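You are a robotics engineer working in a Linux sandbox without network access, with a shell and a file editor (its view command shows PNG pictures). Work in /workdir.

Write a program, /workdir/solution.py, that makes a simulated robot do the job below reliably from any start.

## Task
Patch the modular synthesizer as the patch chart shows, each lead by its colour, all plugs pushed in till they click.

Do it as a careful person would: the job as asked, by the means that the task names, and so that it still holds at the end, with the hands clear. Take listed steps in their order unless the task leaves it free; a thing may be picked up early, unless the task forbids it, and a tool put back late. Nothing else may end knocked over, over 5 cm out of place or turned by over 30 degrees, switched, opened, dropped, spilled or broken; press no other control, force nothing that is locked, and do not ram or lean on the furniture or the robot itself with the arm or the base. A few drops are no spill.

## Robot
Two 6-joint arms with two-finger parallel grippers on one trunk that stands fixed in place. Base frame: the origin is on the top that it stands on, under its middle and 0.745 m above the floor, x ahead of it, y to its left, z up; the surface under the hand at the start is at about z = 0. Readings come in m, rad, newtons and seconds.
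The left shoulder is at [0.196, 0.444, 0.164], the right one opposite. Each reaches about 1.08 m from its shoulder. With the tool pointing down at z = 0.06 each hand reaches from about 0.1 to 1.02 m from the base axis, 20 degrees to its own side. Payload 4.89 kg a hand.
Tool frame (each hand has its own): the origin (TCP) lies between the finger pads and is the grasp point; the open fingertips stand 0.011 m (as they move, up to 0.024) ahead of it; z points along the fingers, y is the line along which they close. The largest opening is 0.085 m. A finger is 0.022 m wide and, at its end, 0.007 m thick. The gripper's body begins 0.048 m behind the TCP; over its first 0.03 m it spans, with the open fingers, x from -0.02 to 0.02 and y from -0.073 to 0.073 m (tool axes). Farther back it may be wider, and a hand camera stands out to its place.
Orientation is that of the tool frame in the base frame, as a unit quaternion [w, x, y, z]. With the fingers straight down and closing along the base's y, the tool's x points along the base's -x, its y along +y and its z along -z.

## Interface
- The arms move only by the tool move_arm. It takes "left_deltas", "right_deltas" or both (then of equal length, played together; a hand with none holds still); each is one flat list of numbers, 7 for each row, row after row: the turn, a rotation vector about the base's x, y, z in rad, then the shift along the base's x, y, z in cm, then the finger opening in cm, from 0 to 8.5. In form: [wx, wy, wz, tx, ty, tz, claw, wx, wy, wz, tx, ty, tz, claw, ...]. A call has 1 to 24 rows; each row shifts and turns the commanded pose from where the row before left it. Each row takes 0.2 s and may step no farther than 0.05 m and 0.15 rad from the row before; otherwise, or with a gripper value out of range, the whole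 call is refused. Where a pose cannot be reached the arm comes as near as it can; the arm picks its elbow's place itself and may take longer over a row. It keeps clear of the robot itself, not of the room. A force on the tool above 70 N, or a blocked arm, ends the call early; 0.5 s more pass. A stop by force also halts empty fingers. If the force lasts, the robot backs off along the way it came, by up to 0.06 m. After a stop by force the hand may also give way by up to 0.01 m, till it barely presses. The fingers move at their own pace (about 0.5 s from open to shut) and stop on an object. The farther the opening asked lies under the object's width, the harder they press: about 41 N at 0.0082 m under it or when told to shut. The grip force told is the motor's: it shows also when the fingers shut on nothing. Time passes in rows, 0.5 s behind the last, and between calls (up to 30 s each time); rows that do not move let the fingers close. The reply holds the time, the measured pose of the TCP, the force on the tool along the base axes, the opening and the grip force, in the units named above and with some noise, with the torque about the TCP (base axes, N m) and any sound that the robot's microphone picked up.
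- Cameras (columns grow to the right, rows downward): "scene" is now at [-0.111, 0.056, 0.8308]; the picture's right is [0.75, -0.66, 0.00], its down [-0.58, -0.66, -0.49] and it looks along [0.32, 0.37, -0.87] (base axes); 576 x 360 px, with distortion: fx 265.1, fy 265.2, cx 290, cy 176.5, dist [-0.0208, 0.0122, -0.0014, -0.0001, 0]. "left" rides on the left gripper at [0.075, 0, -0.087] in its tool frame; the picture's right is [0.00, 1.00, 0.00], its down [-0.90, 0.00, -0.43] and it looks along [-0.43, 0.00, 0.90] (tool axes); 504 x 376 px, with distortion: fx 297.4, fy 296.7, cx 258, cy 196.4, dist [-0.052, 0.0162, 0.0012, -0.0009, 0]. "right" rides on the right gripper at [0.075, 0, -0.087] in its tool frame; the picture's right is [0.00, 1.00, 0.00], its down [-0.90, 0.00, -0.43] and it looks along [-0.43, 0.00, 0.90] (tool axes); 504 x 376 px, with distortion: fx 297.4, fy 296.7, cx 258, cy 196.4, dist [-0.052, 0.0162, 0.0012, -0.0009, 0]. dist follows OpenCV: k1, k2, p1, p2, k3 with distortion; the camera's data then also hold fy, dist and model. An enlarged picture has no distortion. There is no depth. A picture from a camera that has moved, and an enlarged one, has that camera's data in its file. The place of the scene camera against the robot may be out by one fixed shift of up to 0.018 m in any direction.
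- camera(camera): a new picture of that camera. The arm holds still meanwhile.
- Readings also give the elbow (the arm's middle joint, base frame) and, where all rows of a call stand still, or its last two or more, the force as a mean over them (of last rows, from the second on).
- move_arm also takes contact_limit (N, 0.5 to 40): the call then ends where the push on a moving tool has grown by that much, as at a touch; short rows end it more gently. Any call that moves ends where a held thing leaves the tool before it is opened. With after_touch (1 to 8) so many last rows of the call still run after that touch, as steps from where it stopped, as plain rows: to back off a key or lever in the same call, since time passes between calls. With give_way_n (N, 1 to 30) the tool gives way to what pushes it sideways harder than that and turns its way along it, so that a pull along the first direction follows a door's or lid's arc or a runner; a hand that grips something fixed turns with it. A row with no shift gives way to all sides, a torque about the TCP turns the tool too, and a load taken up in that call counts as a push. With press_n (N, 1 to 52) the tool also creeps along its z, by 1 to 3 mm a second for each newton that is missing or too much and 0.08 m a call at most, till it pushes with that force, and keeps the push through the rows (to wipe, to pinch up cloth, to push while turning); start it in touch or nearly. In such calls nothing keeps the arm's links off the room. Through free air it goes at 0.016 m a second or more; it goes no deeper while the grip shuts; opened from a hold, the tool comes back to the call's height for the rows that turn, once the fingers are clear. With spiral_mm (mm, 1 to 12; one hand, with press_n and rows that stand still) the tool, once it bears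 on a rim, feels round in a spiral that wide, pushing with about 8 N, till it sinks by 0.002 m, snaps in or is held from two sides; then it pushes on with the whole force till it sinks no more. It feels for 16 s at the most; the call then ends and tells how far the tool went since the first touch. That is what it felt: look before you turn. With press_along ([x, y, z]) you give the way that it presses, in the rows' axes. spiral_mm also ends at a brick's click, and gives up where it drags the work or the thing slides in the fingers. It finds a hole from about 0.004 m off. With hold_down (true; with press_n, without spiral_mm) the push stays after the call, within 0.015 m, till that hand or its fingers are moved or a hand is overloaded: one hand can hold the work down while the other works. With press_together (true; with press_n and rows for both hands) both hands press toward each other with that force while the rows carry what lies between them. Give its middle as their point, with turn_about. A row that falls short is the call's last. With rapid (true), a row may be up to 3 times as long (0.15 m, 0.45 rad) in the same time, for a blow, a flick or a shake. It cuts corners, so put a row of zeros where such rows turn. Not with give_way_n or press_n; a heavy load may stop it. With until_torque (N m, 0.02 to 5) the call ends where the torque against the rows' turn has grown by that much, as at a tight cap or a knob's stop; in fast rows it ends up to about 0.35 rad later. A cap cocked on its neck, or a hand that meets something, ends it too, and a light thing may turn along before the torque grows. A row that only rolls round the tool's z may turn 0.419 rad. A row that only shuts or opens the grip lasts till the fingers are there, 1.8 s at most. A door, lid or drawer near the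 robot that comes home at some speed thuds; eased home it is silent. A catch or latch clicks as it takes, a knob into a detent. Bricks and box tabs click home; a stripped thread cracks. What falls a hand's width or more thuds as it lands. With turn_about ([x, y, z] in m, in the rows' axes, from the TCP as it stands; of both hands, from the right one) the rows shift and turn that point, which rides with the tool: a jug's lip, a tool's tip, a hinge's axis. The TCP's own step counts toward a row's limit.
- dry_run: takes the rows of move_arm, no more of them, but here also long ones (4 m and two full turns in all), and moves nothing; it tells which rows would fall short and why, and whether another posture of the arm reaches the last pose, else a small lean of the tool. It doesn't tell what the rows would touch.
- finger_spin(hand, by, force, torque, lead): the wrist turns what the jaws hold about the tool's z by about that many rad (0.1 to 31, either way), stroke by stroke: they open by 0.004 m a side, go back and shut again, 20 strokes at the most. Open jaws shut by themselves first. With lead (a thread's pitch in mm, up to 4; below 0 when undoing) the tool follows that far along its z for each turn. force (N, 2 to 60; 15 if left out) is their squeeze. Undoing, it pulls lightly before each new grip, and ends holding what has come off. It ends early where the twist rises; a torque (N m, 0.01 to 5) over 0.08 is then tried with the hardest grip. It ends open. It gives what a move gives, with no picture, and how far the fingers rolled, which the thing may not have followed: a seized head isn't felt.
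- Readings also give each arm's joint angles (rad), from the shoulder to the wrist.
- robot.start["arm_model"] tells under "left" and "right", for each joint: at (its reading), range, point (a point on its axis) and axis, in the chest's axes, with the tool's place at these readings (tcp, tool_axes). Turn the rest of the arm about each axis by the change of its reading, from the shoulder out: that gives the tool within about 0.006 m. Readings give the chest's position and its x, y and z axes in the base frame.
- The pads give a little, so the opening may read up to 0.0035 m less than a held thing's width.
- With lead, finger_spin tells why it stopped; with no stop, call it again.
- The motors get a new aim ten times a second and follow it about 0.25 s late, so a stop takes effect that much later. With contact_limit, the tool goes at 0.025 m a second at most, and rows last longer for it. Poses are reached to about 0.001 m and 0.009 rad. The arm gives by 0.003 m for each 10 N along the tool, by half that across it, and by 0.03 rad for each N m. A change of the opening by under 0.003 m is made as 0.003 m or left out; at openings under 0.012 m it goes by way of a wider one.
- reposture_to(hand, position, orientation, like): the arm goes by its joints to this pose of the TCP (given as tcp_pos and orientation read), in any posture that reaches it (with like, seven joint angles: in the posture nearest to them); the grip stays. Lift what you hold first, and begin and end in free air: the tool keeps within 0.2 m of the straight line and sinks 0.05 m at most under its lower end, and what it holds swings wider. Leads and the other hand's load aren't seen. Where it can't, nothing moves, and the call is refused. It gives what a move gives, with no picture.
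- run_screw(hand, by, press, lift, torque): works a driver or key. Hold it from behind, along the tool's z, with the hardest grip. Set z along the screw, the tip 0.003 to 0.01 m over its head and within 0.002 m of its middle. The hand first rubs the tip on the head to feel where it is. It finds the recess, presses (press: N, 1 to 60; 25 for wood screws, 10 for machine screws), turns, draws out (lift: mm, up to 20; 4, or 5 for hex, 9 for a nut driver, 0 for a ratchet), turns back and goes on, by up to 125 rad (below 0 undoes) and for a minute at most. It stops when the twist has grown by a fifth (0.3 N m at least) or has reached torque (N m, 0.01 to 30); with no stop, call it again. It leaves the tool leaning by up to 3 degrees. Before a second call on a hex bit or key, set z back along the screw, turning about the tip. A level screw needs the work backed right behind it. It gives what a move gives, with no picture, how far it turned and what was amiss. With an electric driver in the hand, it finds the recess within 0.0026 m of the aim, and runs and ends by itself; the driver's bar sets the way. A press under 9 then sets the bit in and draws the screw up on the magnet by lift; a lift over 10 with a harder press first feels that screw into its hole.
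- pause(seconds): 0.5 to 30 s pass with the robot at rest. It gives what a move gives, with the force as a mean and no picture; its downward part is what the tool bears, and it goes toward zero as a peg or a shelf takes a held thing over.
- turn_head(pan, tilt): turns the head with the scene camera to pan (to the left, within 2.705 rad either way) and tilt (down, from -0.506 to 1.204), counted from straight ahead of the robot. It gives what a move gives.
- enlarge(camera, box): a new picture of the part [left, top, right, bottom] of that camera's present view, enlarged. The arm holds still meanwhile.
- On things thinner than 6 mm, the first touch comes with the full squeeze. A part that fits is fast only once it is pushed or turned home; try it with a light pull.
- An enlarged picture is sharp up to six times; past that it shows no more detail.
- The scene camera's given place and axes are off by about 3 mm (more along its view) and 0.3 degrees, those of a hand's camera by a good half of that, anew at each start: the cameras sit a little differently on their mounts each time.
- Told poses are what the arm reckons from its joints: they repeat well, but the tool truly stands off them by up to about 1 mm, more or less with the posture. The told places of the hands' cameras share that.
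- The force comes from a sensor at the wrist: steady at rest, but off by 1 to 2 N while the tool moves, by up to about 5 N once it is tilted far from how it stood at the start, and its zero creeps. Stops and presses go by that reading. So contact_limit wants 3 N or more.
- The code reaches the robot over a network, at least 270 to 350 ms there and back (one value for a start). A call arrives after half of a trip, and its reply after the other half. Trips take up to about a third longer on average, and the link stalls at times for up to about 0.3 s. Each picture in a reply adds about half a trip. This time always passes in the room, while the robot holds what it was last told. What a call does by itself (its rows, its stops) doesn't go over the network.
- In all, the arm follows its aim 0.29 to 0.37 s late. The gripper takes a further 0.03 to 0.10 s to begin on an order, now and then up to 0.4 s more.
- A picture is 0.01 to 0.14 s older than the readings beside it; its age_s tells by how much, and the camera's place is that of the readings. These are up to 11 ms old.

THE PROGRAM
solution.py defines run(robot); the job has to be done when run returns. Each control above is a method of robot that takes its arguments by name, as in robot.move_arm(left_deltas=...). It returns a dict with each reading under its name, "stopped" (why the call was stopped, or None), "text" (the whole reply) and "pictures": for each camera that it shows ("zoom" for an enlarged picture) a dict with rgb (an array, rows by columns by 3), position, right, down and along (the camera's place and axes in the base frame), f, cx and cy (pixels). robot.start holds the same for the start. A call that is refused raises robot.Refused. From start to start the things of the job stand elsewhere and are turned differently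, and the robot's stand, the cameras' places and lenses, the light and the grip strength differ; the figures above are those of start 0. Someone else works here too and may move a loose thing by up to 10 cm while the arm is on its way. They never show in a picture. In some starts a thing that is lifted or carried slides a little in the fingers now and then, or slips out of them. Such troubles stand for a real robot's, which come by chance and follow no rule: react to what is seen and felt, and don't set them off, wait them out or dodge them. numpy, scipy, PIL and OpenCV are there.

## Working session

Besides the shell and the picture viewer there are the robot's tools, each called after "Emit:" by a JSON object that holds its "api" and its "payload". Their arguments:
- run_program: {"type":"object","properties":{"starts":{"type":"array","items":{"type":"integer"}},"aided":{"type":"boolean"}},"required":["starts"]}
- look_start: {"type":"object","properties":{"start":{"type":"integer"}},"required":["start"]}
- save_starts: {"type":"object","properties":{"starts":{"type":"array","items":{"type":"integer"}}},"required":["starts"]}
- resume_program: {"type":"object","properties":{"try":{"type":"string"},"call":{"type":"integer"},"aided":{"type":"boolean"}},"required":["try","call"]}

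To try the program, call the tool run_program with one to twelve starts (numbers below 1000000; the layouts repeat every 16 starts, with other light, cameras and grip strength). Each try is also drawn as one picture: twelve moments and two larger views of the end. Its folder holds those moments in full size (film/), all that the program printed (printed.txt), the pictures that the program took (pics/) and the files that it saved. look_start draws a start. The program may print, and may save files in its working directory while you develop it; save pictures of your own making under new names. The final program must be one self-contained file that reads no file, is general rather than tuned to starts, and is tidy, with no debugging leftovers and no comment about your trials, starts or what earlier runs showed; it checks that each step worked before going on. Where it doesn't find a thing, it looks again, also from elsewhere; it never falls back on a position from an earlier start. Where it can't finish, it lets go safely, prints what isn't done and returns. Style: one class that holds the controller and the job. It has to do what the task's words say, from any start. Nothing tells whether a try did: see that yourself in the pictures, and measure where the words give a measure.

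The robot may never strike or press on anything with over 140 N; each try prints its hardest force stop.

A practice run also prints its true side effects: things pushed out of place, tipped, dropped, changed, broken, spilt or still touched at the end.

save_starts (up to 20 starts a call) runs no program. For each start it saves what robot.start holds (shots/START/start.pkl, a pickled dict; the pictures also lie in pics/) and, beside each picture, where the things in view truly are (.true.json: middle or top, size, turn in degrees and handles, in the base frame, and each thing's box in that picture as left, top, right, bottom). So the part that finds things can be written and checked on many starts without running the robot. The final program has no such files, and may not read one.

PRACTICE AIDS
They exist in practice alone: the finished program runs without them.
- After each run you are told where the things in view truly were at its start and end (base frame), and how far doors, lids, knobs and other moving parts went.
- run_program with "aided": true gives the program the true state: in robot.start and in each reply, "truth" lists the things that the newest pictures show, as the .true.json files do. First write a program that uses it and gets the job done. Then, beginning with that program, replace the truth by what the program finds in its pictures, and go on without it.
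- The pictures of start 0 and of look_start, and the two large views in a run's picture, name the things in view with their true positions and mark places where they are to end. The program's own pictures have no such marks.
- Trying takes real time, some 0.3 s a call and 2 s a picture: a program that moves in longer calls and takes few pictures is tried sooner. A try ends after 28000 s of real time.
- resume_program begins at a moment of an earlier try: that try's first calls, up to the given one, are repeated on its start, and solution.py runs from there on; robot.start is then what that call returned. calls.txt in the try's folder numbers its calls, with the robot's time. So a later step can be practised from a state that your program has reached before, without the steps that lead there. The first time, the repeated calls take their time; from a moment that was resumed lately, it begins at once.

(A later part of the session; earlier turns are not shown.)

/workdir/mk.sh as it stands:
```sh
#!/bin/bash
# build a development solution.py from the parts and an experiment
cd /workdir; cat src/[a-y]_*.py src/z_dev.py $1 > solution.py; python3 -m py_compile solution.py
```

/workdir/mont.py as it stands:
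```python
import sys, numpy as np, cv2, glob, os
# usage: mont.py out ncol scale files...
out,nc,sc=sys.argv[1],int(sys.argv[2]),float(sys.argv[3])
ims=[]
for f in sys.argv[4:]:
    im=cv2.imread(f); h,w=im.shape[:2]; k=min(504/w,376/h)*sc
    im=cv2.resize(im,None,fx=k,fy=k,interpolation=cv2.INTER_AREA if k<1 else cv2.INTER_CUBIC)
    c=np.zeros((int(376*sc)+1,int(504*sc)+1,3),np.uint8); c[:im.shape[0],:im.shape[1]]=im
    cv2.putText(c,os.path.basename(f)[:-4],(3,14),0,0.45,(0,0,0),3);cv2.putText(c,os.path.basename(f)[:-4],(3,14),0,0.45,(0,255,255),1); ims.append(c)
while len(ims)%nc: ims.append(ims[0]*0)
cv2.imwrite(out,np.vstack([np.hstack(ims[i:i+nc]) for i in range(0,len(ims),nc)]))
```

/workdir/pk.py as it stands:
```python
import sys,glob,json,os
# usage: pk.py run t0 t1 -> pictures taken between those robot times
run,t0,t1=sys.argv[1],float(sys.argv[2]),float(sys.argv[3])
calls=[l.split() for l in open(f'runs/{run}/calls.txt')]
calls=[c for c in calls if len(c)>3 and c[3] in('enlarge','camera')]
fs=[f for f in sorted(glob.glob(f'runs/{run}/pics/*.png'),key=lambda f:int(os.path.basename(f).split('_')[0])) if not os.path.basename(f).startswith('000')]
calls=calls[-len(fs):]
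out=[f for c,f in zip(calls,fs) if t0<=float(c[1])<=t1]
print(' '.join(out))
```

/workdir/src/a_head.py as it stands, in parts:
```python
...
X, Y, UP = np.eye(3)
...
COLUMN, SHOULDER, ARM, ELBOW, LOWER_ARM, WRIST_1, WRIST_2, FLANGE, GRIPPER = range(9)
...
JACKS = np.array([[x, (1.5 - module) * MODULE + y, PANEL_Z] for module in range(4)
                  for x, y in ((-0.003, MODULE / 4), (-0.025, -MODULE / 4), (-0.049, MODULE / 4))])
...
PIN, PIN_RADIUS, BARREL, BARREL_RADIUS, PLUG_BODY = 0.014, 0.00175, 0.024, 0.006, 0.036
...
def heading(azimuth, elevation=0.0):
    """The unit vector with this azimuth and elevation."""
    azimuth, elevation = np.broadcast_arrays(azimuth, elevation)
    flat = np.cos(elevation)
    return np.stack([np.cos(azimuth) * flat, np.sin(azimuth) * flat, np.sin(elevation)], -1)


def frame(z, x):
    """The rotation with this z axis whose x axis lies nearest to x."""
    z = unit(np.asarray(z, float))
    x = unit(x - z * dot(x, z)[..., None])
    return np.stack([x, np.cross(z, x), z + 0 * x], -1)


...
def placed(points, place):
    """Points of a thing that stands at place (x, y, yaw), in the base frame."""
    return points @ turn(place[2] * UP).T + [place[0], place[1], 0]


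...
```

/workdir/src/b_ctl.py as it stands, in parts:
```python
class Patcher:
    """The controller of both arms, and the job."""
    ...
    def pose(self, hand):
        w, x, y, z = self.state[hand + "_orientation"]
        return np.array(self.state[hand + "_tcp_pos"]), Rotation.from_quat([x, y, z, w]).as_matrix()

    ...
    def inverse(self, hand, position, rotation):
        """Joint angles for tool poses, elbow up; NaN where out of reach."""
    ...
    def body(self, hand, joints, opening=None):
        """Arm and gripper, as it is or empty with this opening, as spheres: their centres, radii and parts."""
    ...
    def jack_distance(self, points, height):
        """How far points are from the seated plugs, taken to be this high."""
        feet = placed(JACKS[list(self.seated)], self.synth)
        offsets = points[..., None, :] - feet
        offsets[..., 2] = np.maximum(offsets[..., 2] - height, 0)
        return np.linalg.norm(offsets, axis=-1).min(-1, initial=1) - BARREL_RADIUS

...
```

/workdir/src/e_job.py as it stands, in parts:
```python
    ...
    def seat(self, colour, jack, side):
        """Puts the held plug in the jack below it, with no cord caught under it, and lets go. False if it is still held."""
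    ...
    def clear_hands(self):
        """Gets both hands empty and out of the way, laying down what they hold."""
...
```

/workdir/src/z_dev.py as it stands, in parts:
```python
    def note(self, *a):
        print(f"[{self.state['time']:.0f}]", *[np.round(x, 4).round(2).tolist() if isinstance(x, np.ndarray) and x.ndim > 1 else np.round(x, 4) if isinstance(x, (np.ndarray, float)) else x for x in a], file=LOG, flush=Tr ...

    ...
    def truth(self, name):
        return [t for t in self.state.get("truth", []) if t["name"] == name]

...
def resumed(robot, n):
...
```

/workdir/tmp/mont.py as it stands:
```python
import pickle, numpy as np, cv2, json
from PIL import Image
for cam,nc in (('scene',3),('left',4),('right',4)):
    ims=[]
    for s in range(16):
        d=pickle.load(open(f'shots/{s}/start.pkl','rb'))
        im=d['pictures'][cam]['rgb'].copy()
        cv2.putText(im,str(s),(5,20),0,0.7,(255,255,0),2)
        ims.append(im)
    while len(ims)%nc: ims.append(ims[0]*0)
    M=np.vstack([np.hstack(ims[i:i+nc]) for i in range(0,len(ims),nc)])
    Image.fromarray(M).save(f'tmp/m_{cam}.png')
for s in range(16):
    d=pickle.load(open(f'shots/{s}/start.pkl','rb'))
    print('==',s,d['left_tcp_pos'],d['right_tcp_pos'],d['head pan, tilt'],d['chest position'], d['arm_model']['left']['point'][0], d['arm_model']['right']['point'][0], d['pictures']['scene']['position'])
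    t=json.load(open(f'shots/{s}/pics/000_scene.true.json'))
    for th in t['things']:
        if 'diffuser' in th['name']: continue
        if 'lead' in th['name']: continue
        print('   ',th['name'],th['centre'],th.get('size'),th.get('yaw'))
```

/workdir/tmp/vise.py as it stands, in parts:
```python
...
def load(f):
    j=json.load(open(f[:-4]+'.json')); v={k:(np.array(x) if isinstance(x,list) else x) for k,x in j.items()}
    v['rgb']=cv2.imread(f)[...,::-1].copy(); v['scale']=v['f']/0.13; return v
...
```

Emit:
{"api": "run_program", "payload": {"starts": [80,86,87,88,89,90,91,95,96,99], "aided": false}}

```text
start 80: the program ran to its end; ended at 883 s after 523 calls; force stops 0; side effects: none; picture: runs/037_start80/film.png
truly, at the start (base frame, m): red synthesizer lead middle [0.126, 0.633, 0.003]; red jack plug middle [0.132, 0.729, 0.006], turned 162.0 degrees; red jack plug middle [0.181, 0.712, 0.006], turned -19.0 degrees; yellow synthesizer lead middle [0.337, 0.588, 0.002]; yellow jack plug middle [0.33, 0.675, 0.006], turned 164.0 degrees; yellow jack plug middle [0.38, 0.66, 0.006], turned -17.0 degrees; blue synthesizer lead middle [0.199, 0.242, 0.002]; blue jack plug middle [0.142, 0.174, 0.006], turned 173.0 degrees; blue jack plug middle [0.193, 0.167, 0.006], turned 172.0 degrees; green synthesizer lead middle [0.363, 0.263, 0.003]; green jack plug middle [0.376, 0.166, 0.006], turned 24.0 degrees; green jack plug middle [0.423, 0.188, 0.006], turned 22.0 degrees; patch chart middle [0.554, 0.473, 0.133], turned -86.0 degrees; longest diffuser block middle [0.315, -0.125, 0.048], turned -90.0 degrees; long diffuser block middle [0.24, -0.125, 0.037], turned -90.0 degrees; medium diffuser block middle [0.39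, -0.2, 0.026], turned -90.0 degrees
truly, at the end (base frame, m): red synthesizer lead middle [0.244, 0.503, 0.081]; yellow synthesizer lead middle [0.246, 0.457, 0.101]; yellow jack plug middle [0.261, 0.395, 0.066], turned -170.0 degrees; yellow jack plug middle [0.259, 0.511, 0.066], turned -142.0 degrees; blue synthesizer lead middle [0.202, 0.393, 0.102]; blue jack plug middle [0.247, 0.32, 0.066], turned -10.0 degrees; blue jack plug middle [0.246, 0.436, 0.066], turned 108.0 degrees; green synthesizer lead middle [0.194, 0.351, 0.118]; green jack plug middle [0.232, 0.362, 0.066], turned -39.0 degrees; green jack plug middle [0.219, 0.287, 0.066], turned -54.0 degrees; long diffuser block middle [0.39, -0.275, 0.037], turned -90.0 degrees; longest diffuser block middle [0.315, -0.125, 0.048], turned -90.0 degrees; medium diffuser block middle [0.39, -0.2, 0.026], turned -90.0 degrees; medium diffuser block middle [0.315, -0.2, 0.026], turned -90.0 degrees; medium diffuser block middle [0.315, -0.275, 0.026], turned -90.0 degrees; long diffuser block middle [0.24, -0.2, 0.037], turned -90.0 degrees
The synthesizer is patched.

start 86: the program ran to its end; ended at 920 s after 528 calls; force stops 0; side effects: none; picture: runs/037_start86/film.png
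truly, at the start (base frame, m): red synthesizer lead middle [0.091, 0.71, 0.003]; red jack plug middle [0.112, 0.804, 0.006], turned 153.0 degrees; red jack plug middle [0.158, 0.78, 0.006], turned -28.0 degrees; yellow synthesizer lead middle [0.346, 0.701, 0.003]; yellow jack plug middle [0.315, 0.793, 0.006], turned -177.0 degrees; yellow jack plug middle [0.367, 0.796, 0.006], turned -176.0 degrees; blue synthesizer lead middle [0.1, 0.186, 0.003]; blue jack plug middle [0.129, 0.093, 0.006], turned -147.0 degrees; blue jack plug middle [0.172, 0.121, 0.006], turned -147.0 degrees; green synthesizer lead middle [0.343, 0.194, 0.003]; green jack plug middle [0.277, 0.123, 0.006], turned -28.0 degrees; green jack plug middle [0.324, 0.1, 0.006], turned 154.0 degrees; longest diffuser block middle [0.315, -0.075, 0.048], turned -90.0 degrees; medium diffuser block middle [0.39, -0.15, 0.026], turned -90.0 degrees; patch chart middle [0.512, 0.398, 0.133], turned -88.0 degrees; long diffuser block middle [0.24, -0.075, 0.037], turned -90.0 degrees
truly, at the end (base frame, m): red synthesizer lead middle [0.208, 0.54, 0.078]; red jack plug middle [0.246, 0.524, 0.066], turned -127.0 degrees; red jack plug middle [0.227, 0.598, 0.066], turned -170.0 degrees; yellow synthesizer lead middle [0.208, 0.482, 0.104]; yellow jack plug middle [0.215, 0.555, 0.066], turned -122.0 degrees; yellow jack plug middle [0.266, 0.451, 0.066], turned 56.0 degrees; blue synthesizer lead middle [0.221, 0.423, 0.097]; blue jack plug middle [0.235, 0.482, 0.066], turned -10.0 degrees; blue jack plug middle [0.285, 0.377, 0.066], turned 3.0 degrees; green synthesizer lead middle [0.241, 0.408, 0.111]; green jack plug middle [0.255, 0.408, 0.067], turned -79.0 degrees; green jack plug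 middle [0.273, 0.335, 0.066], turned -33.0 degrees; long diffuser block middle [0.39, -0.225, 0.037], turned -90.0 degrees; patch chart middle [0.512, 0.398, 0.133], turned -88.0 degrees; medium diffuser block middle [0.39, -0.15, 0.026], turned -90.0 degrees; longest diffuser block middle [0.315, -0.075, 0.048], turned -90.0 degrees
The synthesizer is patched.

start 87: the program ran to its end; ended at 928 s after 528 calls; force stops 0; side effects: none; picture: runs/037_start87/film.png
truly, at the start (base frame, m): red synthesizer lead middle [0.203, 0.661, 0.003]; red jack plug middle [0.247, 0.748, 0.006], turned -12.0 degrees; yellow synthesizer lead middle [0.351, 0.592, 0.002]; yellow jack plug middle [0.313, 0.67, 0.006], turned -165.0 degrees; yellow jack plug middle [0.363, 0.684, 0.006], turned -164.0 degrees; blue synthesizer lead middle [0.239, 0.103, 0.003]; blue jack plug middle [0.159, 0.048, 0.006], turned 141.0 degrees; blue jack plug middle [0.199, 0.015, 0.006], turned 141.0 degrees; green synthesizer lead middle [0.333, 0.229, 0.002]; green jack plug middle [0.285, 0.175, 0.006], turned -24.0 degrees; green jack plug middle [0.332, 0.154, 0.006], turned 156.0 degrees; longest diffuser block middle [0.315, -0.125, 0.048], turned -90.0 degrees; long diffuser block middle [0.24, -0.125, 0.037], turned -90.0 degrees; medium diffuser block middle [0.39, -0.2, 0.026], turned -90.0 degrees; medium diffuser block middle [0.315, -0.2, 0.026], turned -90.0 degrees; long diffuser block middle [0.24, -0.2, 0.037], turned -90.0 degrees
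truly, at the end (base frame, m): red synthesizer lead middle [0.235, 0.489, 0.09]; red jack plug middle [0.28, 0.532, 0.066], turned 161.0 degrees; yellow synthesizer lead middle [0.224, 0.442, 0.114]; yellow jack plug middle [0.26, 0.493, 0.066], turned -136.0 degrees; yellow jack plug middle [0.287, 0.38, 0.066], turned 107.0 degrees; blue synthesizer lead middle [0.304, 0.371, 0.088]; blue jack plug middle [0.263, 0.417, 0.066], turned -1.0 degrees; blue jack plug middle [0.29, 0.304, 0.066], turned -20.0 degrees; green synthesizer lead middle [0.277, 0.287, 0.102]; green jack plug middle [0.27, 0.265, 0.066], turned -50.0 degrees; green jack plug middle [0.267, 0.341, 0.066], turned -176.0 degrees; long diffuser block middle [0.39, -0.275, 0.037], turned -90.0 degrees; longest diffuser block middle [0.315, -0.125, 0.048], turned -90.0 degrees; medium diffuser block middle [0.39, -0.2, 0.026], turned -90.0 degrees; medium diffuser block middle [0.315, -0.2, 0.026], turned -90.0 degrees; medium diffuser block middle [0.315, -0.275, 0.026], turned -90.0 degrees
The synthesizer is patched.

start 88: the program ran to its end; ended at 943 s after 537 calls; force stops 0; side effects: none; picture: runs/037_start88/film.png
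truly, at the start (base frame, m): red synthesizer lead middle [0.243, 0.586, 0.003]; red jack plug middle [0.232, 0.645, 0.006], turned -168.0 degrees; red jack plug middle [0.283, 0.656, 0.006], turned 11.0 degrees; yellow synthesizer lead middle [0.423, 0.669, 0.003]; yellow jack plug middle [0.392, 0.749, 0.006], turned -157.0 degrees; yellow jack plug middle [0.44, 0.769, 0.006], turned 23.0 degrees; blue synthesizer lead middle [0.079, 0.182, 0.003]; green synthesizer lead middle [0.395, 0.248, 0.003]; green jack plug middle [0.383, 0.191, 0.006], turned 151.0 degrees; green jack plug middle [0.429, 0.166, 0.006], turned 151.0 degrees; patch chart middle [0.544, 0.455, 0.133], turned -88.0 degrees; modular synthesizer middle [0.315, 0.431, 0.034], turned -91.0 degrees; longest diffuser block middle [0.315, -0.125, 0.048], turned -90.0 degrees; long diffuser block middle [0.24, -0.125, 0.037], turned -90.0 degrees; medium diffuser block middle [0.39, -0.2, 0.026], turned -90.0 degrees; medium diffuser block middle [0.315, -0.2, 0.026], turned -90.0 degrees
truly, at the end (base frame, m): red synthesizer lead middle [0.318, 0.517, 0.113]; red jack plug middle [0.313, 0.564, 0.066], turned 171.0 degrees; yellow synthesizer lead middle [0.296, 0.471, 0.111]; yellow jack plug middle [0.311, 0.412, 0.066], turned 171.0 degrees; yellow jack plug middle [0.29, 0.526, 0.066], turned -138.0 degrees; blue synthesizer lead middle [0.298, 0.413, 0.085]; blue jack plug middle [0.311, 0.336, 0.066], turned -24.0 degrees; green synthesizer lead middle [0.325, 0.355, 0.117]; green jack plug middle [0.289, 0.374, 0.066], turned 69.0 degrees; green jack plug middle [0.288, 0.298, 0.066], turned -51.0 degrees; long diffuser block middle [0.39, -0.275, 0.037], turned -90.0 degrees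; longest diffuser block middle [0.315, -0.125, 0.048], turned -90.0 degrees; medium diffuser block middle [0.39, -0.2, 0.026], turned -90.0 degrees; medium diffuser block middle [0.315, -0.2, 0.026], turned -90.0 degrees; medium diffuser block middle [0.315, -0.275, 0.026], turned -90.0 degrees; long diffuser block middle [0.24, -0.2, 0.037], turned -90.0 degrees
The synthesizer is patched.

start 89: the program ran to its end; ended at 1012 s after 558 calls; force stops 0; side effects: none; picture: runs/037_start89/film.png
truly, at the start (base frame, m): yellow synthesizer lead middle [0.424, 0.596, 0.003]; yellow jack plug middle [0.409, 0.652, 0.006], turned 41.0 degrees; yellow jack plug middle [0.451, 0.684, 0.006], turned 38.0 degrees; blue synthesizer lead middle [0.186, 0.258, 0.003]; blue jack plug middle [0.124, 0.193, 0.006], turned 142.0 degrees; blue jack plug middle [0.165, 0.161, 0.006], turned 142.0 degrees; green synthesizer lead middle [0.259, 0.184, 0.003]; green jack plug middle [0.218, 0.096, 0.006], turned -11.0 degrees; green jack plug middle [0.27, 0.088, 0.006], turned 172.0 degrees; patch chart middle [0.544, 0.386, 0.133], turned -90.0 degrees; longest diffuser block middle [0.315, -0.125, 0.048], turned -90.0 degrees; modular synthesizer middle [0.305, 0.407, 0.034], turned -93.0 degrees; medium diffuser block middle [0.39, -0.2, 0.026], turned -90.0 degrees; long diffuser block middle [0.24, -0.125, 0.037], turned -90.0 degrees; medium diffuser block middle [0.315, -0.2, 0.026], turned -90.0 degrees; long diffuser block middle [0.39, -0.275, 0.037], turned -90.0 degrees
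truly, at the end (base frame, m): red synthesizer lead middle [0.273, 0.495, 0.084]; yellow synthesizer lead middle [0.248, 0.44, 0.099]; yellow jack plug middle [0.284, 0.503, 0.066], turned -136.0 degrees; yellow jack plug middle [0.301, 0.388, 0.066], turned -9.0 degrees; blue synthesizer lead middle [0.319, 0.376, 0.088]; blue jack plug middle [0.281, 0.427, 0.066], turned 12.0 degrees; blue jack plug middle [0.297, 0.312, 0.066], turned -18.0 degrees; green synthesizer lead middle [0.314, 0.324, 0.098]; green jack plug middle [0.277, 0.351, 0.066], turned 2.0 degrees; green jack plug middle [0.273, 0.275, 0.066], turned -52.0 degrees; long diffuser block middle [0.39, -0.275, 0.037], turned -90.0 degrees; longest diffuser block middle [0.315, -0.125, 0.048], turned -90.0 degrees; medium diffuser block middle [0.39, -0.2, 0.026], turned -90.0 degrees; patch chart middle [0.544, 0.386, 0.133], turned -90.0 degrees; medium diffuser block middle [0.315, -0.2, 0.026], turned -90.0 degrees; medium diffuser block middle [0.315, -0.275, 0.026], turned -90.0 degrees
The synthesizer is patched.

start 90: the program ran to its end; ended at 1016 s after 561 calls; force stops 0; side effects: none; picture: runs/037_start90/film.png
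truly, at the start (base frame, m): red synthesizer lead middle [0.133, 0.723, 0.003]; red jack plug middle [0.067, 0.794, 0.006], turned -151.0 degrees; red jack plug middle [0.113, 0.818, 0.006], turned 28.0 degrees; yellow synthesizer lead middle [0.282, 0.667, 0.002]; yellow jack plug middle [0.257, 0.75, 0.006], turned 167.0 degrees; yellow jack plug middle [0.307, 0.738, 0.006], turned -13.0 degrees; blue synthesizer lead middle [0.063, 0.184, 0.003]; blue jack plug middle [0.067, 0.087, 0.006], turned -161.0 degrees; blue jack plug middle [0.117, 0.103, 0.006], turned -162.0 degrees; green synthesizer lead middle [0.287, 0.293, 0.002]; green jack plug middle [0.276, 0.201, 0.006], turned 12.0 degrees; green jack plug middle [0.326, 0.212, 0.006], turned -168.0 degrees; longest diffuser block middle [0.265, -0.075, 0.048], turned -90.0 degrees; medium diffuser block middle [0.34, -0.15, 0.026], turned -90.0 degrees; medium diffuser block middle [0.265, -0.15, 0.026], turned -90.0 degrees; long diffuser block middle [0.19, -0.075, 0.037], turned -90.0 degrees
truly, at the end (base frame, m): red synthesizer lead middle [0.228, 0.573, 0.08]; red jack plug middle [0.262, 0.543, 0.066], turned -140.0 degrees; red jack plug middle [0.262, 0.619, 0.066], turned -130.0 degrees; yellow synthesizer lead middle [0.228, 0.496, 0.09]; yellow jack plug middle [0.262, 0.467, 0.066], turned -165.0 degrees; yellow jack plug middle [0.239, 0.581, 0.066], turned -124.0 degrees; blue synthesizer lead middle [0.215, 0.446, 0.092]; blue jack plug middle [0.262, 0.391, 0.066], turned 5.0 degrees; blue jack plug middle [0.24, 0.505, 0.066], turned -174.0 degrees; green synthesizer lead middle [0.223, 0.432, 0.091]; green jack plug middle [0.24, 0.353, 0.066], turned -47.0 degrees; green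 jack plug middle [0.24, 0.429, 0.066], turned 40.0 degrees; long diffuser block middle [0.34, -0.225, 0.037], turned -90.0 degrees; leaflet middle [0.539, -0.38, 0.133], turned -90.0 degrees; medium diffuser block middle [0.34, -0.15, 0.026], turned -90.0 degrees; longest diffuser block middle [0.265, -0.075, 0.048], turned -90.0 degrees
The synthesizer is patched.

start 91: the program ran to its end; ended at 1110 s after 610 calls; force stops 0; side effects: none; picture: runs/037_start91/film.png
truly, at the start (base frame, m): red synthesizer lead middle [0.221, 0.601, 0.002]; red jack plug middle [0.199, 0.68, 0.006], turned -179.0 degrees; red jack plug middle [0.251, 0.681, 0.006], turned 1.0 degrees; yellow synthesizer lead middle [0.415, 0.681, 0.003]; yellow jack plug middle [0.401, 0.777, 0.006], turned 173.0 degrees; yellow jack plug middle [0.453, 0.77, 0.006], turned 174.0 degrees; blue synthesizer lead middle [0.255, 0.121, 0.003]; blue jack plug middle [0.178, 0.062, 0.006], turned 144.0 degrees; blue jack plug middle [0.219, 0.031, 0.006], turned 143.0 degrees; green synthesizer lead middle [0.365, 0.158, 0.003]; green jack plug middle [0.317, 0.073, 0.006], turned -15.0 degrees; green jack plug middle [0.367, 0.061, 0.006], turned 167.0 degrees; longest diffuser block middle [0.315, -0.125, 0.048], turned -90.0 degrees; long diffuser block middle [0.24, -0.125, 0.037], turned -90.0 degrees; medium diffuser block middle [0.39, -0.2, 0.026], turned -90.0 degrees; medium diffuser block middle [0.315, -0.2, 0.026], turned -90.0 degrees
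truly, at the end (base frame, m): red synthesizer lead middle [0.254, 0.486, 0.09]; red jack plug middle [0.276, 0.548, 0.066], turned -119.0 degrees; red jack plug middle [0.267, 0.473, 0.066], turned 159.0 degrees; yellow synthesizer lead middle [0.203, 0.462, 0.098]; yellow jack plug middle [0.249, 0.513, 0.066], turned -152.0 degrees; yellow jack plug middle [0.259, 0.398, 0.066], turned 138.0 degrees; blue synthesizer lead middle [0.212, 0.383, 0.088]; blue jack plug middle [0.25, 0.322, 0.066], turned 0.0 degrees; blue jack plug middle [0.241, 0.438, 0.066], turned 176.0 degrees; green synthesizer lead middle [0.189, 0.342, 0.11]; green jack plug middle [0.233, 0.362, 0.066], turned -39.0 degrees; green jack plug middle [0.224, 0.287, 0.066], turned -49.0 degrees; long diffuser block middle [0.39, -0.275, 0.037], turned -90.0 degrees; longest diffuser block middle [0.315, -0.125, 0.048], turned -90.0 degrees; patch chart middle [0.521, 0.384, 0.133], turned -78.0 degrees; medium diffuser block middle [0.39, -0.2, 0.026], turned -90.0 degrees
Setback: the yellow plug has slipped from the fingers.
The synthesizer is patched.

start 95: the program ran to its end; ended at 1154 s after 619 calls; force stops 0; side effects: none; picture: runs/037_start95/film.png
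truly, at the start (base frame, m): red synthesizer lead middle [0.203, 0.616, 0.003]; red jack plug middle [0.237, 0.707, 0.006], turned 145.0 degrees; red jack plug middle [0.279, 0.676, 0.006], turned -36.0 degrees; yellow synthesizer lead middle [0.507, 0.683, 0.003]; yellow jack plug middle [0.436, 0.75, 0.006], turned -149.0 degrees; yellow jack plug middle [0.481, 0.777, 0.006], turned -148.0 degrees; blue synthesizer lead middle [0.165, 0.134, 0.003]; blue jack plug middle [0.114, 0.052, 0.006], turned 165.0 degrees; blue jack plug middle [0.164, 0.037, 0.006], turned 164.0 degrees; green synthesizer lead middle [0.319, 0.231, 0.002]; green jack plug middle [0.267, 0.165, 0.006], turned -4.0 degrees; green jack plug middle [0.319, 0.162, 0.006], turned 177.0 degrees; longest diffuser block middle [0.315, -0.125, 0.048], turned -90.0 degrees; patch chart middle [0.551, 0.376, 0.133], turned -93.0 degrees; medium diffuser block middle [0.39, -0.2, 0.026], turned -90.0 degrees; long diffuser block middle [0.24, -0.125, 0.037], turned -90.0 degrees
truly, at the end (base frame, m): red synthesizer lead middle [0.257, 0.49, 0.089]; red jack plug middle [0.3, 0.458, 0.066], turned -148.0 degrees; red jack plug middle [0.293, 0.534, 0.066], turned 175.0 degrees; yellow synthesizer lead middle [0.246, 0.445, 0.088]; yellow jack plug middle [0.275, 0.494, 0.066], turned 144.0 degrees; yellow jack plug middle [0.306, 0.382, 0.066], turned 116.0 degrees; blue synthesizer lead middle [0.298, 0.389, 0.107]; blue jack plug middle [0.312, 0.306, 0.066], turned -10.0 degrees; blue jack plug middle [0.281, 0.418, 0.066], turned -108.0 degrees; green synthesizer lead middle [0.297, 0.314, 0.125]; green jack plug middle [0.293, 0.267, 0.066], turned -49.0 degrees; green jack plug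 middle [0.287, 0.343, 0.066], turned 56.0 degrees; long diffuser block middle [0.39, -0.275, 0.037], turned -90.0 degrees; longest diffuser block middle [0.315, -0.125, 0.048], turned -90.0 degrees; medium diffuser block middle [0.39, -0.2, 0.026], turned -90.0 degrees; patch chart middle [0.551, 0.376, 0.133], turned -93.0 degrees
Setback: the green plug has slipped from the fingers.
The synthesizer is patched.

start 96: the program ran to its end; ended at 960 s after 533 calls; force stops 0; side effects: none; picture: runs/037_start96/film.png
truly, at the start (base frame, m): red synthesizer lead middle [0.126, 0.633, 0.003]; red jack plug middle [0.132, 0.729, 0.006], turned 162.0 degrees; red jack plug middle [0.181, 0.712, 0.006], turned -19.0 degrees; yellow synthesizer lead middle [0.337, 0.588, 0.002]; yellow jack plug middle [0.33, 0.675, 0.006], turned 164.0 degrees; yellow jack plug middle [0.38, 0.66, 0.006], turned -17.0 degrees; blue synthesizer lead middle [0.199, 0.242, 0.002]; blue jack plug middle [0.142, 0.174, 0.006], turned 173.0 degrees; blue jack plug middle [0.193, 0.167, 0.006], turned 172.0 degrees; green synthesizer lead middle [0.363, 0.263, 0.003]; green jack plug middle [0.376, 0.166, 0.006], turned 24.0 degrees; green jack plug middle [0.423, 0.188, 0.006], turned 22.0 degrees; longest diffuser block middle [0.315, -0.125, 0.048], turned -90.0 degrees; long diffuser block middle [0.24, -0.125, 0.037], turned -90.0 degrees; medium diffuser block middle [0.39, -0.2, 0.026], turned -90.0 degrees; medium diffuser block middle [0.315, -0.2, 0.026], turned -90.0 degrees
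truly, at the end (base frame, m): red synthesizer lead middle [0.244, 0.501, 0.08]; red jack plug middle [0.274, 0.47, 0.066], turned -151.0 degrees; red jack plug middle [0.287, 0.545, 0.066], turned -132.0 degrees; yellow synthesizer lead middle [0.25, 0.469, 0.11]; yellow jack plug middle [0.261, 0.395, 0.066], turned -167.0 degrees; yellow jack plug middle [0.259, 0.511, 0.066], turned -144.0 degrees; blue synthesizer lead middle [0.271, 0.391, 0.123]; blue jack plug middle [0.246, 0.437, 0.066], turned -125.0 degrees; blue jack plug middle [0.247, 0.32, 0.066], turned -13.0 degrees; green synthesizer lead middle [0.233, 0.336, 0.091]; green jack plug middle [0.219, 0.287, 0.066], turned -59.0 degrees; green jack plug middle [0.232, 0.362, 0.066], turned 91.0 degrees; long diffuser block middle [0.39, -0.275, 0.037], turned -90.0 degrees; longest diffuser block middle [0.315, -0.125, 0.048], turned -90.0 degrees; medium diffuser block middle [0.39, -0.2, 0.026], turned -90.0 degrees; medium diffuser block middle [0.315, -0.2, 0.026], turned -90.0 degrees
The synthesizer is patched.

start 99: the program ran to its end; ended at 1116 s after 626 calls; force stops 0; side effects: none; picture: runs/037_start99/film.png
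truly, at the start (base frame, m): red synthesizer lead middle [0.152, 0.574, 0.003]; red jack plug middle [0.102, 0.656, 0.006], turned -163.0 degrees; red jack plug middle [0.152, 0.671, 0.006], turned 16.0 degrees; yellow synthesizer lead middle [0.341, 0.607, 0.002]; yellow jack plug middle [0.331, 0.69, 0.006], turned 166.0 degrees; yellow jack plug middle [0.381, 0.678, 0.006], turned -14.0 degrees; blue synthesizer lead middle [0.077, 0.212, 0.003]; blue jack plug middle [0.098, 0.117, 0.006], turned -151.0 degrees; blue jack plug middle [0.144, 0.142, 0.006], turned -152.0 degrees; green synthesizer lead middle [0.31, 0.212, 0.003]; green jack plug middle [0.323, 0.116, 0.006], turned 21.0 degrees; green jack plug middle [0.371, 0.137, 0.006], turned -155.0 degrees; longest diffuser block middle [0.315, -0.125, 0.048], turned -90.0 degrees; medium diffuser block middle [0.39, -0.2, 0.026], turned -90.0 degrees; long diffuser block middle [0.24, -0.125, 0.037], turned -90.0 degrees; medium diffuser block middle [0.315, -0.2, 0.026], turned -90.0 degrees
truly, at the end (base frame, m): red synthesizer lead middle [0.239, 0.502, 0.077]; red jack plug middle [0.275, 0.48, 0.066], turned -147.0 degrees; red jack plug middle [0.263, 0.555, 0.066], turned -162.0 degrees; yellow synthesizer lead middle [0.226, 0.462, 0.094]; yellow jack plug middle [0.247, 0.514, 0.066], turned -139.0 degrees; yellow jack plug middle [0.286, 0.405, 0.066], turned 29.0 degrees; blue synthesizer lead middle [0.241, 0.379, 0.09]; blue jack plug middle [0.259, 0.439, 0.066], turned -24.0 degrees; blue jack plug middle [0.298, 0.329, 0.066], turned -12.0 degrees; green synthesizer lead middle [0.289, 0.31, 0.102]; green jack plug middle [0.282, 0.288, 0.066], turned -24.0 degrees; green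 jack plug middle [0.27, 0.364, 0.066], turned 59.0 degrees; long diffuser block middle [0.39, -0.275, 0.037], turned -90.0 degrees; longest diffuser block middle [0.315, -0.125, 0.048], turned -90.0 degrees; medium diffuser block middle [0.39, -0.2, 0.026], turned -90.0 degrees; medium diffuser block middle [0.315, -0.2, 0.026], turned -90.0 degrees
Setback: the yellow plug has slipped from the fingers.
Setback: the green plug does not come along.
The synthesizer is patched.
```

```bash
cd /workdir; grep -H "leant" runs/03[3-7]*/log.txt | sed 's/\[0\..*gap//' | cut -c1-200 | head -20; echo; for s in 91 95 99; do grep -B9 -A1 TROUBLE runs/037_start$s/log.txt | cut -c1-190; echo; done; grep -c "led off" runs/037*/log.txt | tr '\n' ' '
```

```text
runs/033_start76/log.txt:   call 228 t=410.4 ['left_deltas'] ['the left upper arm leant on something, up to 11 N']
runs/033_start76/log.txt:   call 230 t=414.4 ['left_deltas', 'contact_limit'] ['the left upper arm leant on something, up to 11 N']
runs/033_start76/log.txt:   call 231 t=416.4 ['left_deltas', 'contact_limit'] ['the left upper arm leant on something, up to 10 N']
runs/033_start76/log.txt:   call 232 t=417.9 ['left_deltas'] ['the left upper arm leant on something, up to 10 N']
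runs/033_start76/log.txt:[418] gripped  0.0119 41.8 ['the left upper arm leant on something, up to 10 N']
runs/033_start76/log.txt:   call 233 t=420.6 ['left_deltas', 'contact_limit'] ['the left upper arm leant on something, up to 32 N']
runs/033_start76/log.txt:   call 235 t=428.8 ['left_deltas'] ['the left upper arm leant on something, up to 31 N']
runs/036_start64/log.txt:[1063] regripped  0.012 40.4 ['the left upper arm leant on something, up to 5 N']

[275] spotted [(0.97, [0.403, 0.783, 0.006])]
[282] measured 1.0 [0.4038 0.7854 0.0064] [ 0.4608  0.8875 -0.005 ] None
[291] pick 0.013 98.0 [ 0.1564 -0.0757  0.9848] [0.0129 0.     0.0222] 0.024 1.7653
[291]    seen 1.0 [ 0.4688  0.2229 -0.031 ]
[298] gripped [0.4032 0.7758 0.0296] F [-0.1, 0.3, 0.0] T [-0.03, 0.0, 0.04] gap 0.0115 39.4 []
   call 170 t=304.8 ['left_deltas', 'contact_limit'] ['heard: thud', 'stopped in row 7 (left hand): the held thing left the tool; the commanded pose is now the measured one']
[305] lifted [0.4036 0.7759 0.1264] F [-0.5, 0.4, -0.4] T [-0.04, -0.05, 0.02] gap 0.0 31.1 ['heard: thud', 'stopped in row 7 (left hand): the held thing left the tool; the commanded pose is
[315] vise [0.34 0.59 0.24] [ 0.3213 -0.8827  0.3429]
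[320] held -14.0 0.0 None
[320] TROUBLE the yellow plug has slipped from the fingers
[346] ===== yellow 1

[951] spotted [(0.68, [0.327, 0.219, 0.006])]
[958] measured 0.6829 [0.3276 0.221  0.014 ] [ 0.1726 -0.3588 -0.9173] None
[961] measured 0.7905 [0.3279 0.221  0.015 ] [ 0.1751 -0.3614 -0.9158] None
[968] pick 0.013 74.0 [ 0.0675 -0.9236  0.3774] [0.0125 0.     0.0266] 0.024 2.0413
[968]    seen 1.0 [ 1.1697 -3.0689 -0.0768]
[975] gripped [0.3271 0.2045 0.0412] F [-2.9, 0.6, -1.6] T [0.07, -0.2, -0.39] gap 0.0113 37.4 []
[984] lifted [0.3271 0.2043 0.1998] F [-3.3, 1.1, -1.5] T [-0.03, -0.22, -0.43] gap 0.0113 37.7 []
[988] vise [0.3  0.26 0.24] [-0.2559 -0.9551  0.1494]
[994] held 1.6 0.6244 None
[994] TROUBLE the green plug has slipped from the fingers
[1009] put down [0.368  0.1126 0.034 ] [ 0.0387 -0.2922  0.034 ]

[260] spotted [(0.95, [0.334, 0.699, 0.006])]
[266] measured 1.0 [0.3835 0.6878 0.0067] [ 0.2352  0.9719 -0.0123] None
[274] pick 0.013 90.0 [0.0029 0.0119 0.9999] [0.013  0.     0.0199] 0.024 0.4323
[274]    seen 1.0 [0.1628 0.3063 0.0017]
[281] gripped [0.3805 0.6757 0.0266] F [0.5, -0.3, -0.3] T [0.06, 0.05, 0.04] gap 0.012 41.1 []
   call 165 t=286.4 ['left_deltas'] ['stopped in row 10 (left hand): the held thing left the tool; the commanded pose is now the measured one']
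[293] lifted [0.3683 0.7552 0.2001] F [0.8, -0.1, -1.0] T [0.02, 0.09, 0.01] gap 0.0 29.2 []
[303] vise [0.34 0.59 0.24] [ 0.3213 -0.8827  0.3429]
[308] held 13.9 0.1122 None
[308] TROUBLE the yellow plug has slipped from the fingers
[334] ===== yellow 1
--
[880] call 488
[886] panel [285.7985 422.9133 152.7608] 13 13 0.1111
[886] legend [1. 1. 1. 1.]
[891] spotted [(0.63, [0.354, 0.196, 0.006])]
[898] measured 1.0 [0.3508 0.1942 0.0109] [ 0.3733 -0.6749 -0.6366] None
[904] pick 0.013 66.0 [ 0.3081 -0.557   0.7712] [0.0119 0.     0.0238] 0.024 0.69
[904]    seen 1.0 [ 0.4842 -0.1251 -0.074 ]
[912] gripped [0.3495 0.1983 0.0367] F [-1.5, -1.1, 0.0] T [0.19, -0.23, -0.03] gap 0.012 41.2 []
   call 508 t=913.6 ['left_deltas', 'contact_limit'] ['stopped in row 7 (left hand): the held thing left the tool; the commanded pose is now the measured one']
[915] TROUBLE the green plug does not come along
[924] ===== green 7

runs/037_start80/log.txt:0 runs/037_start86/log.txt:0 runs/037_start87/log.txt:1 runs/037_start88/log.txt:0 runs/037_start89/log.txt:0 runs/037_start90/log.txt:0 runs/037_start91/log.txt:1 runs/037_start95/log.txt:0 runs/037_start96/log.txt:0 runs/037_start99/log.txt:0 
```

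```bash
cd /workdir && tail -32 runs/037_start86/log.txt | cut -c1-190
```

```text
[828] lifted [0.2693 0.235  0.2005] F [-0.1, -0.1, -0.4] T [-0.01, -0.01, -0.01] gap 0.0119 41.9 []
[832] vise [0.32 0.35 0.24] [ 0.     -0.9888  0.1494]
[837] held -0.1 0.8443 None
[842] vise [0.321  0.3207 0.244 ] F [-4.8, -0.9, -0.8] T [-0.01, -0.14, -0.82] gap 0.0037 37.6 []
[848] in vise 1.0 [-0.7922  0.0535 -0.5892] [0.097  0.0502 0.    ] None
[852] regripped [0.3204 0.3845 0.2407] F [-3.7, -1.4, -0.8] T [-0.01, -0.16, 0.42] gap 0.0119 41.9 []
[855] held 0.9 0.8286 None
[868] side -30.0
[868] panel [263.8729 469.9099 256.9271] 7 8 0.1398
[868] held 0.1 0.6383 None
[871] call 497
[871] held 0.6 0.9372 None
[872] hover [0.2542 0.4083 0.055 ] None
[875] entered [0.2607 0.4046 0.1027] F [0.5, -0.6, 2.1] T [-0.03, -0.03, -0.02] gap 0.0119 41.7 ["stopped in row 8 (left hand): the force on the tool changed by as much as was asked; the com
[879] pressed 12 {'spiral_mm': 4} [0.2611 0.4053 0.0942] F [0.5, 0.4, 2.3] T [-0.12, -0.17, 0.0] gap 0.0119 41.7 ['the left tool went since the first touch: [0.0007, 0.0003, -0.0054]', 'stop
[879] cord at 0 0.0054
[882] pressed 20 {} [0.2614 0.4052 0.0934] F [-4.3, -0.9, 19.5] T [0.01, 0.1, -0.02] gap 0.0119 41.8 []
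[885] pressed 30 {} [0.2616 0.4052 0.0897] F [-7.7, -1.0, 29.2] T [-0.07, 0.18, 0.02] gap 0.0116 41.8 ['heard: snap']
[887] pressed 4 {} [0.2613 0.4052 0.0897] F [-0.8, -0.7, 5.6] T [-0.03, -0.05, -0.03] gap 0.0116 41.3 []
[893] call 508
[899] panel [263.3767 470.296  257.0167] 12 12 0.1394
[899] legend [1. 1. 1. 1.]
[906] panel [263.0306 469.9971 255.0124] 9 11 0.1562
[906] inspected 0 [[-0.3, 0.71], [-0.8, 0.78]] None
[906] inspected 3 [[1.0, 0.71], [0.1, 0.8]] None
[906] inspected 1 [[-2.5, 0.21], [-0.7, 0.78]] None
[906] inspected 4 [[-14.0, 0.3], [-0.0, 0.83]] None
[913] panel [263.383  470.1786 257.7474] 13 14 0.1027
[913] inspected 6 [[-0.7, 0.76], [-0.4, 0.84]] None
[913] inspected 9 [[0.5, 0.77], [0.4, 0.84]] None
[913] inspected 10 [[-0.6, 0.82], [-0.2, 0.72]] None
[913] inspected 7 [[-1.2, 0.72], [-0.9, 0.8]] None
```

```bash
cd /workdir && grep -B8 -A14 "call 228 t" runs/033_start76/log.txt | cut -c1-170; F=$(python3 pk.py 033_start76 392 430); echo $F; ls runs/033_start76/film; python3 mont.py tmp/m.png 3 1.0 $F
```

```text
[380] pressed 30 {} [0.2203 0.5017 0.0887] F [-0.6, -5.7, 26.7] T [-0.13, 0.16, 0.03] gap 0.0119 41.5 ['heard: snap']
[383] pressed 4 {} [0.2199 0.5016 0.0887] F [4.5, -1.2, 2.9] T [0.01, -0.16, -0.02] gap 0.0119 41.9 []
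[389] ===== yellow 6
[389] call 213
[394] panel [264.4828 419.9506 293.6345] 17 17 0.0666
[394] legend [1. 1. 1. 1.]
[399] spotted [(0.77, [0.12, 0.69, 0.006])]
[405] measured 1.0 [0.1185 0.6895 0.0073] [-0.8198  0.5691 -0.0638] None
   call 228 t=410.4 ['left_deltas'] ['the left upper arm leant on something, up to 11 N']
[410] pick 0.013 [90.  0.] 0.006 True
[410]    seen 1.0 [-1.8978  0.81   -0.0519]
   call 230 t=414.4 ['left_deltas', 'contact_limit'] ['the left upper arm leant on something, up to 11 N']
   call 231 t=416.4 ['left_deltas', 'contact_limit'] ['the left upper arm leant on something, up to 10 N']
   call 232 t=417.9 ['left_deltas'] ['the left upper arm leant on something, up to 10 N']
[418] gripped [0.1261 0.684  0.0268] F [-0.3, -0.7, 0.4] T [0.12, -0.05, 0.02] gap 0.0119 41.8 ['the left upper arm leant on something, up to 10 N']
   call 233 t=420.6 ['left_deltas', 'contact_limit'] ['the left upper arm leant on something, up to 32 N']
   call 235 t=428.8 ['left_deltas'] ['the left upper arm leant on something, up to 31 N']
[430] vise [0.32 0.47 0.24] [ 0.3382 -0.9291  0.1494]
[436] held 0.7 0.738 None
[441] vise [0.3295 0.4433 0.2436] F [0.4, -2.0, -4.3] T [0.72, 0.2, 0.04] gap 0.0036 36.9 []
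[448] in vise 1.0 [-0.128  -0.556  -0.5675] [-0.2189  0.0373  0.    ] None
[451] regripped [0.3085 0.5027 0.2403] F [-1.8, -1.2, 0.5] T [0.18, -0.1, 0.36] gap 0.0119 42.0 []
[455] held 1.0 0.8535 None
runs/033_start76/pics/254_zoom.png runs/033_start76/pics/256_zoom.png runs/033_start76/pics/259_zoom.png runs/033_start76/pics/262_zoom.png runs/033_start76/pics/265_zoom.png runs/033_start76/pics/268_zoom.png
00_0s.png
01_38s.png
02_76s.png
03_117s.png
04_168s.png
05_238s.png
06_300s.png
07_416s.png
08_576s.png
09_713s.png
10_836s.png
11_935s.png
```

View /workdir/tmp/m.png

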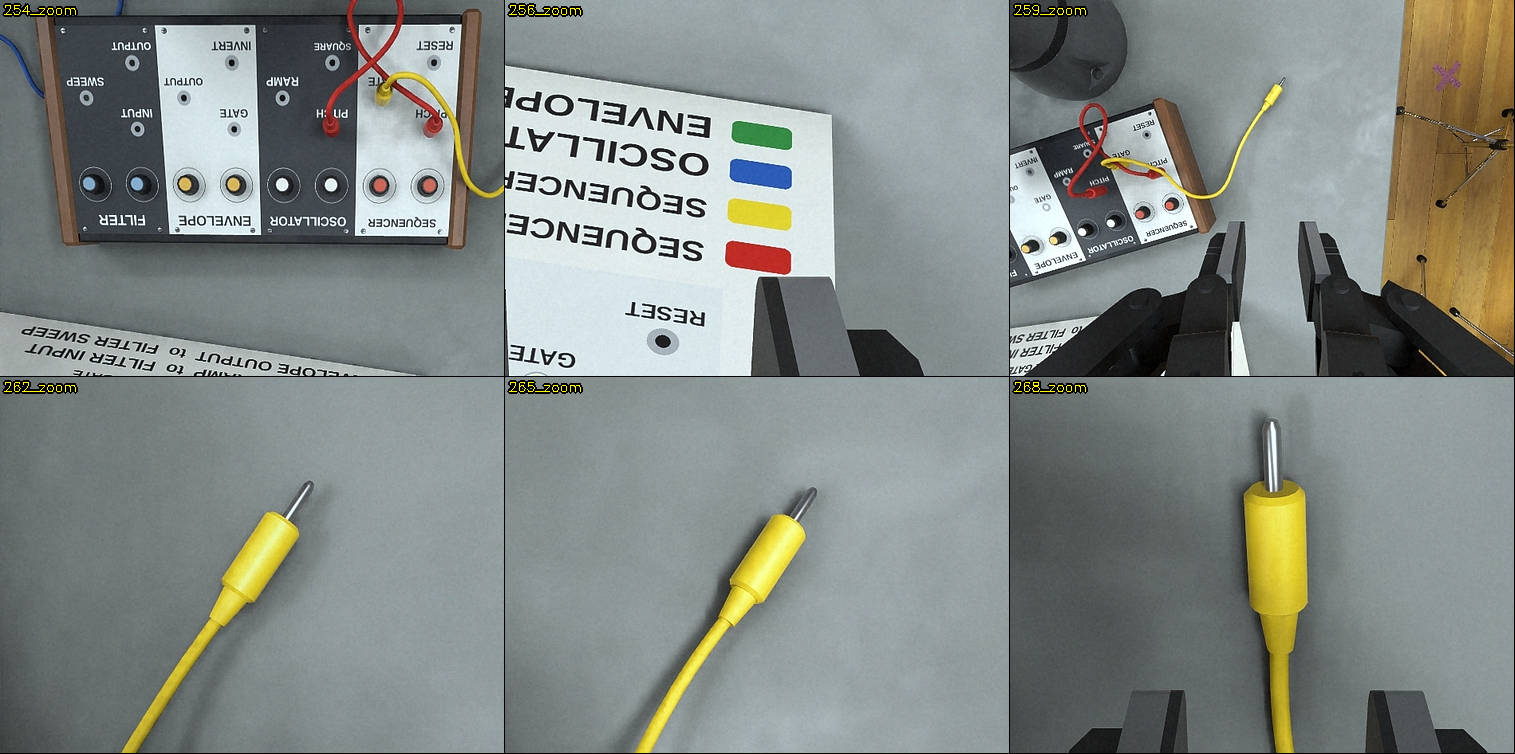

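View /workdir/runs/033_start76/film/07_416s.png

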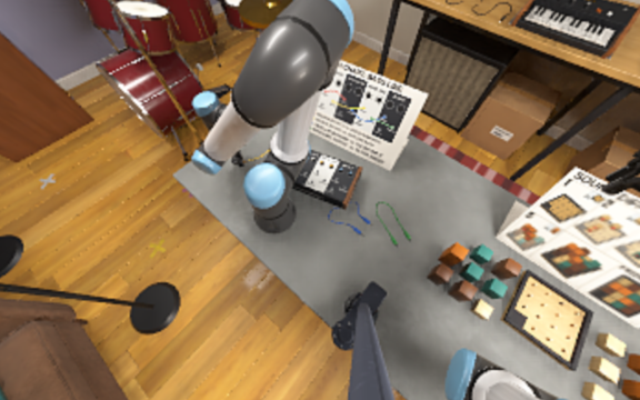

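```bash
cd /workdir && cat > tmp/lean.py <<'E'
import sys,glob,pickle
src=''.join(open(f).read() for f in sorted(glob.glob('/workdir/src/[a-z]_*.py')))
exec(src)
st=pickle.load(open('/workdir/shots/12/start.pkl','rb'))
class R: start=st
P=Patcher(R); P.__dict__.update(pickle.load(open('runs/033_start76/state213.pkl','rb')))
print(P.shoulder,P.seated,placed(JACKS[list(P.seated)],P.synth))
for z in (0.097,0.027,0.067):
    j=P.inverse('left',np.array([0.1261,0.684,z]),frame(-UP,np.array([-0.82,0.569,0])))
    c,r,part=P.body('left',j); m=(part==SHOULDER)|(part==ARM)
    print(np.degrees(j).round()); print(np.column_stack([c[m],P.jack_distance(c[m],PLUG_BODY-BARREL_RADIUS)-r[m]])[:5].round(3))
E
python3 tmp/lean.py
```

```text
{'left': array([0.06 , 0.42 , 0.164]), 'right': array([ 0.06 , -0.42 ,  0.164])} {0: 'red', 3: 'red', 1: 'yellow'} [[0.224  0.5471 0.055 ]
 [0.2458 0.4741 0.055 ]
 [0.2138 0.5043 0.055 ]]
[-105.  -28.  149.  121.   90. -140.]
[[0.099 0.431 0.164 0.092]
 [0.155 0.446 0.164 0.048]
 [0.212 0.462 0.164 0.021]
 [0.202 0.425 0.226 0.099]
 [0.209 0.398 0.278 0.155]]
[-105.  -15.  156.  141.   90. -140.]
[[0.099 0.431 0.164 0.092]
 [0.155 0.446 0.164 0.048]
 [0.212 0.462 0.164 0.021]
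 [0.198 0.44  0.232 0.102]
 [0.202 0.425 0.289 0.158]]
[-105.  -23.  152.  129.   90. -140.]
[[0.099 0.431 0.164 0.092]
 [0.155 0.446 0.164 0.048]
 [0.212 0.462 0.164 0.021]
 [0.2   0.43  0.228 0.101]
 [0.207 0.407 0.282 0.156]]
```

```bash
cd /workdir && grep -l "leant" runs/*/log.txt runs/*/printed.txt 2>/dev/null; grep -l "   call " runs/*/log.txt | wc -l; grep -h "leant" runs/0[12]*/log.txt | grep -o "the [a-z ]*leant on something, up to [0-9]* N" | sort | uniq -c; grep -h "   call " runs/03[37]*/log.txt | grep -o "\] \[.*" | sed 's/row [0-9]*/row N/; s/[0-9]* N/X N/' | cut -c1-130 | sort | uniq -c | sort -rn | head; grep -h "\] pick" runs/037*/log.txt | awk '{print $3,$4}' | sort | uniq -c
```

```text
runs/033_start76/log.txt
runs/036_start64/log.txt
5
      6 ] ['the left upper arm leant on something, up to X N']
      3 ] ['stopped in rowX N (left hand): the held thing left the tool; the commanded pose is now the measured one']
      1 ] ['heard: thud']
      1 ] ['heard: thud', 'stopped in rowX N (left hand): the held thing left the tool; the commanded pose is now the measured one']
      1 0.008 98.0
      2 0.013 50.0
      1 0.013 58.0
      1 0.013 66.0
      8 0.013 74.0
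     14 0.013 82.0
     57 0.013 90.0
      1 0.013 98.0
      1 0.044 90.0
      1 0.06 58.0
      1 0.06 82.0
      1 0.06 90.0
```

Emit:
{"api": "save_starts", "payload": {"starts": [86]}}

```text
shots/86: start.pkl, pics/000_scene.true.json, pics/000_right.true.json, pics/000_left.true.json
```

```bash
cd /workdir && cat > exp9.py <<'E'

def run(robot):
    c=resumed(robot,86); c.__dict__.update(pickle.load(open('/workdir/runs/037_start86/state497.pkl','rb')))
    call=c.call
    def spy(name,**a):
        r=call(name,**a)
        if name=='move_arm':
            call('camera',camera='left')
            T=c.truth('green jack plug'); foot=placed(JACKS[7],c.synth)
            t=min(T,key=lambda t:np.linalg.norm(t['centre']-foot)) if T else None
            c.note('  ->',a.get('press_n'),c.pose('left')[0],c.state['left_contact_force'],c.state['left_finger_gap'],t and (t['centre'],t['tilt']))
        return r
    c.call=spy
    c.seat('green',7,heading(np.radians(-30)))
    c.clear_hands()
E
./mk.sh exp9.py
```

```text
(no output)
```

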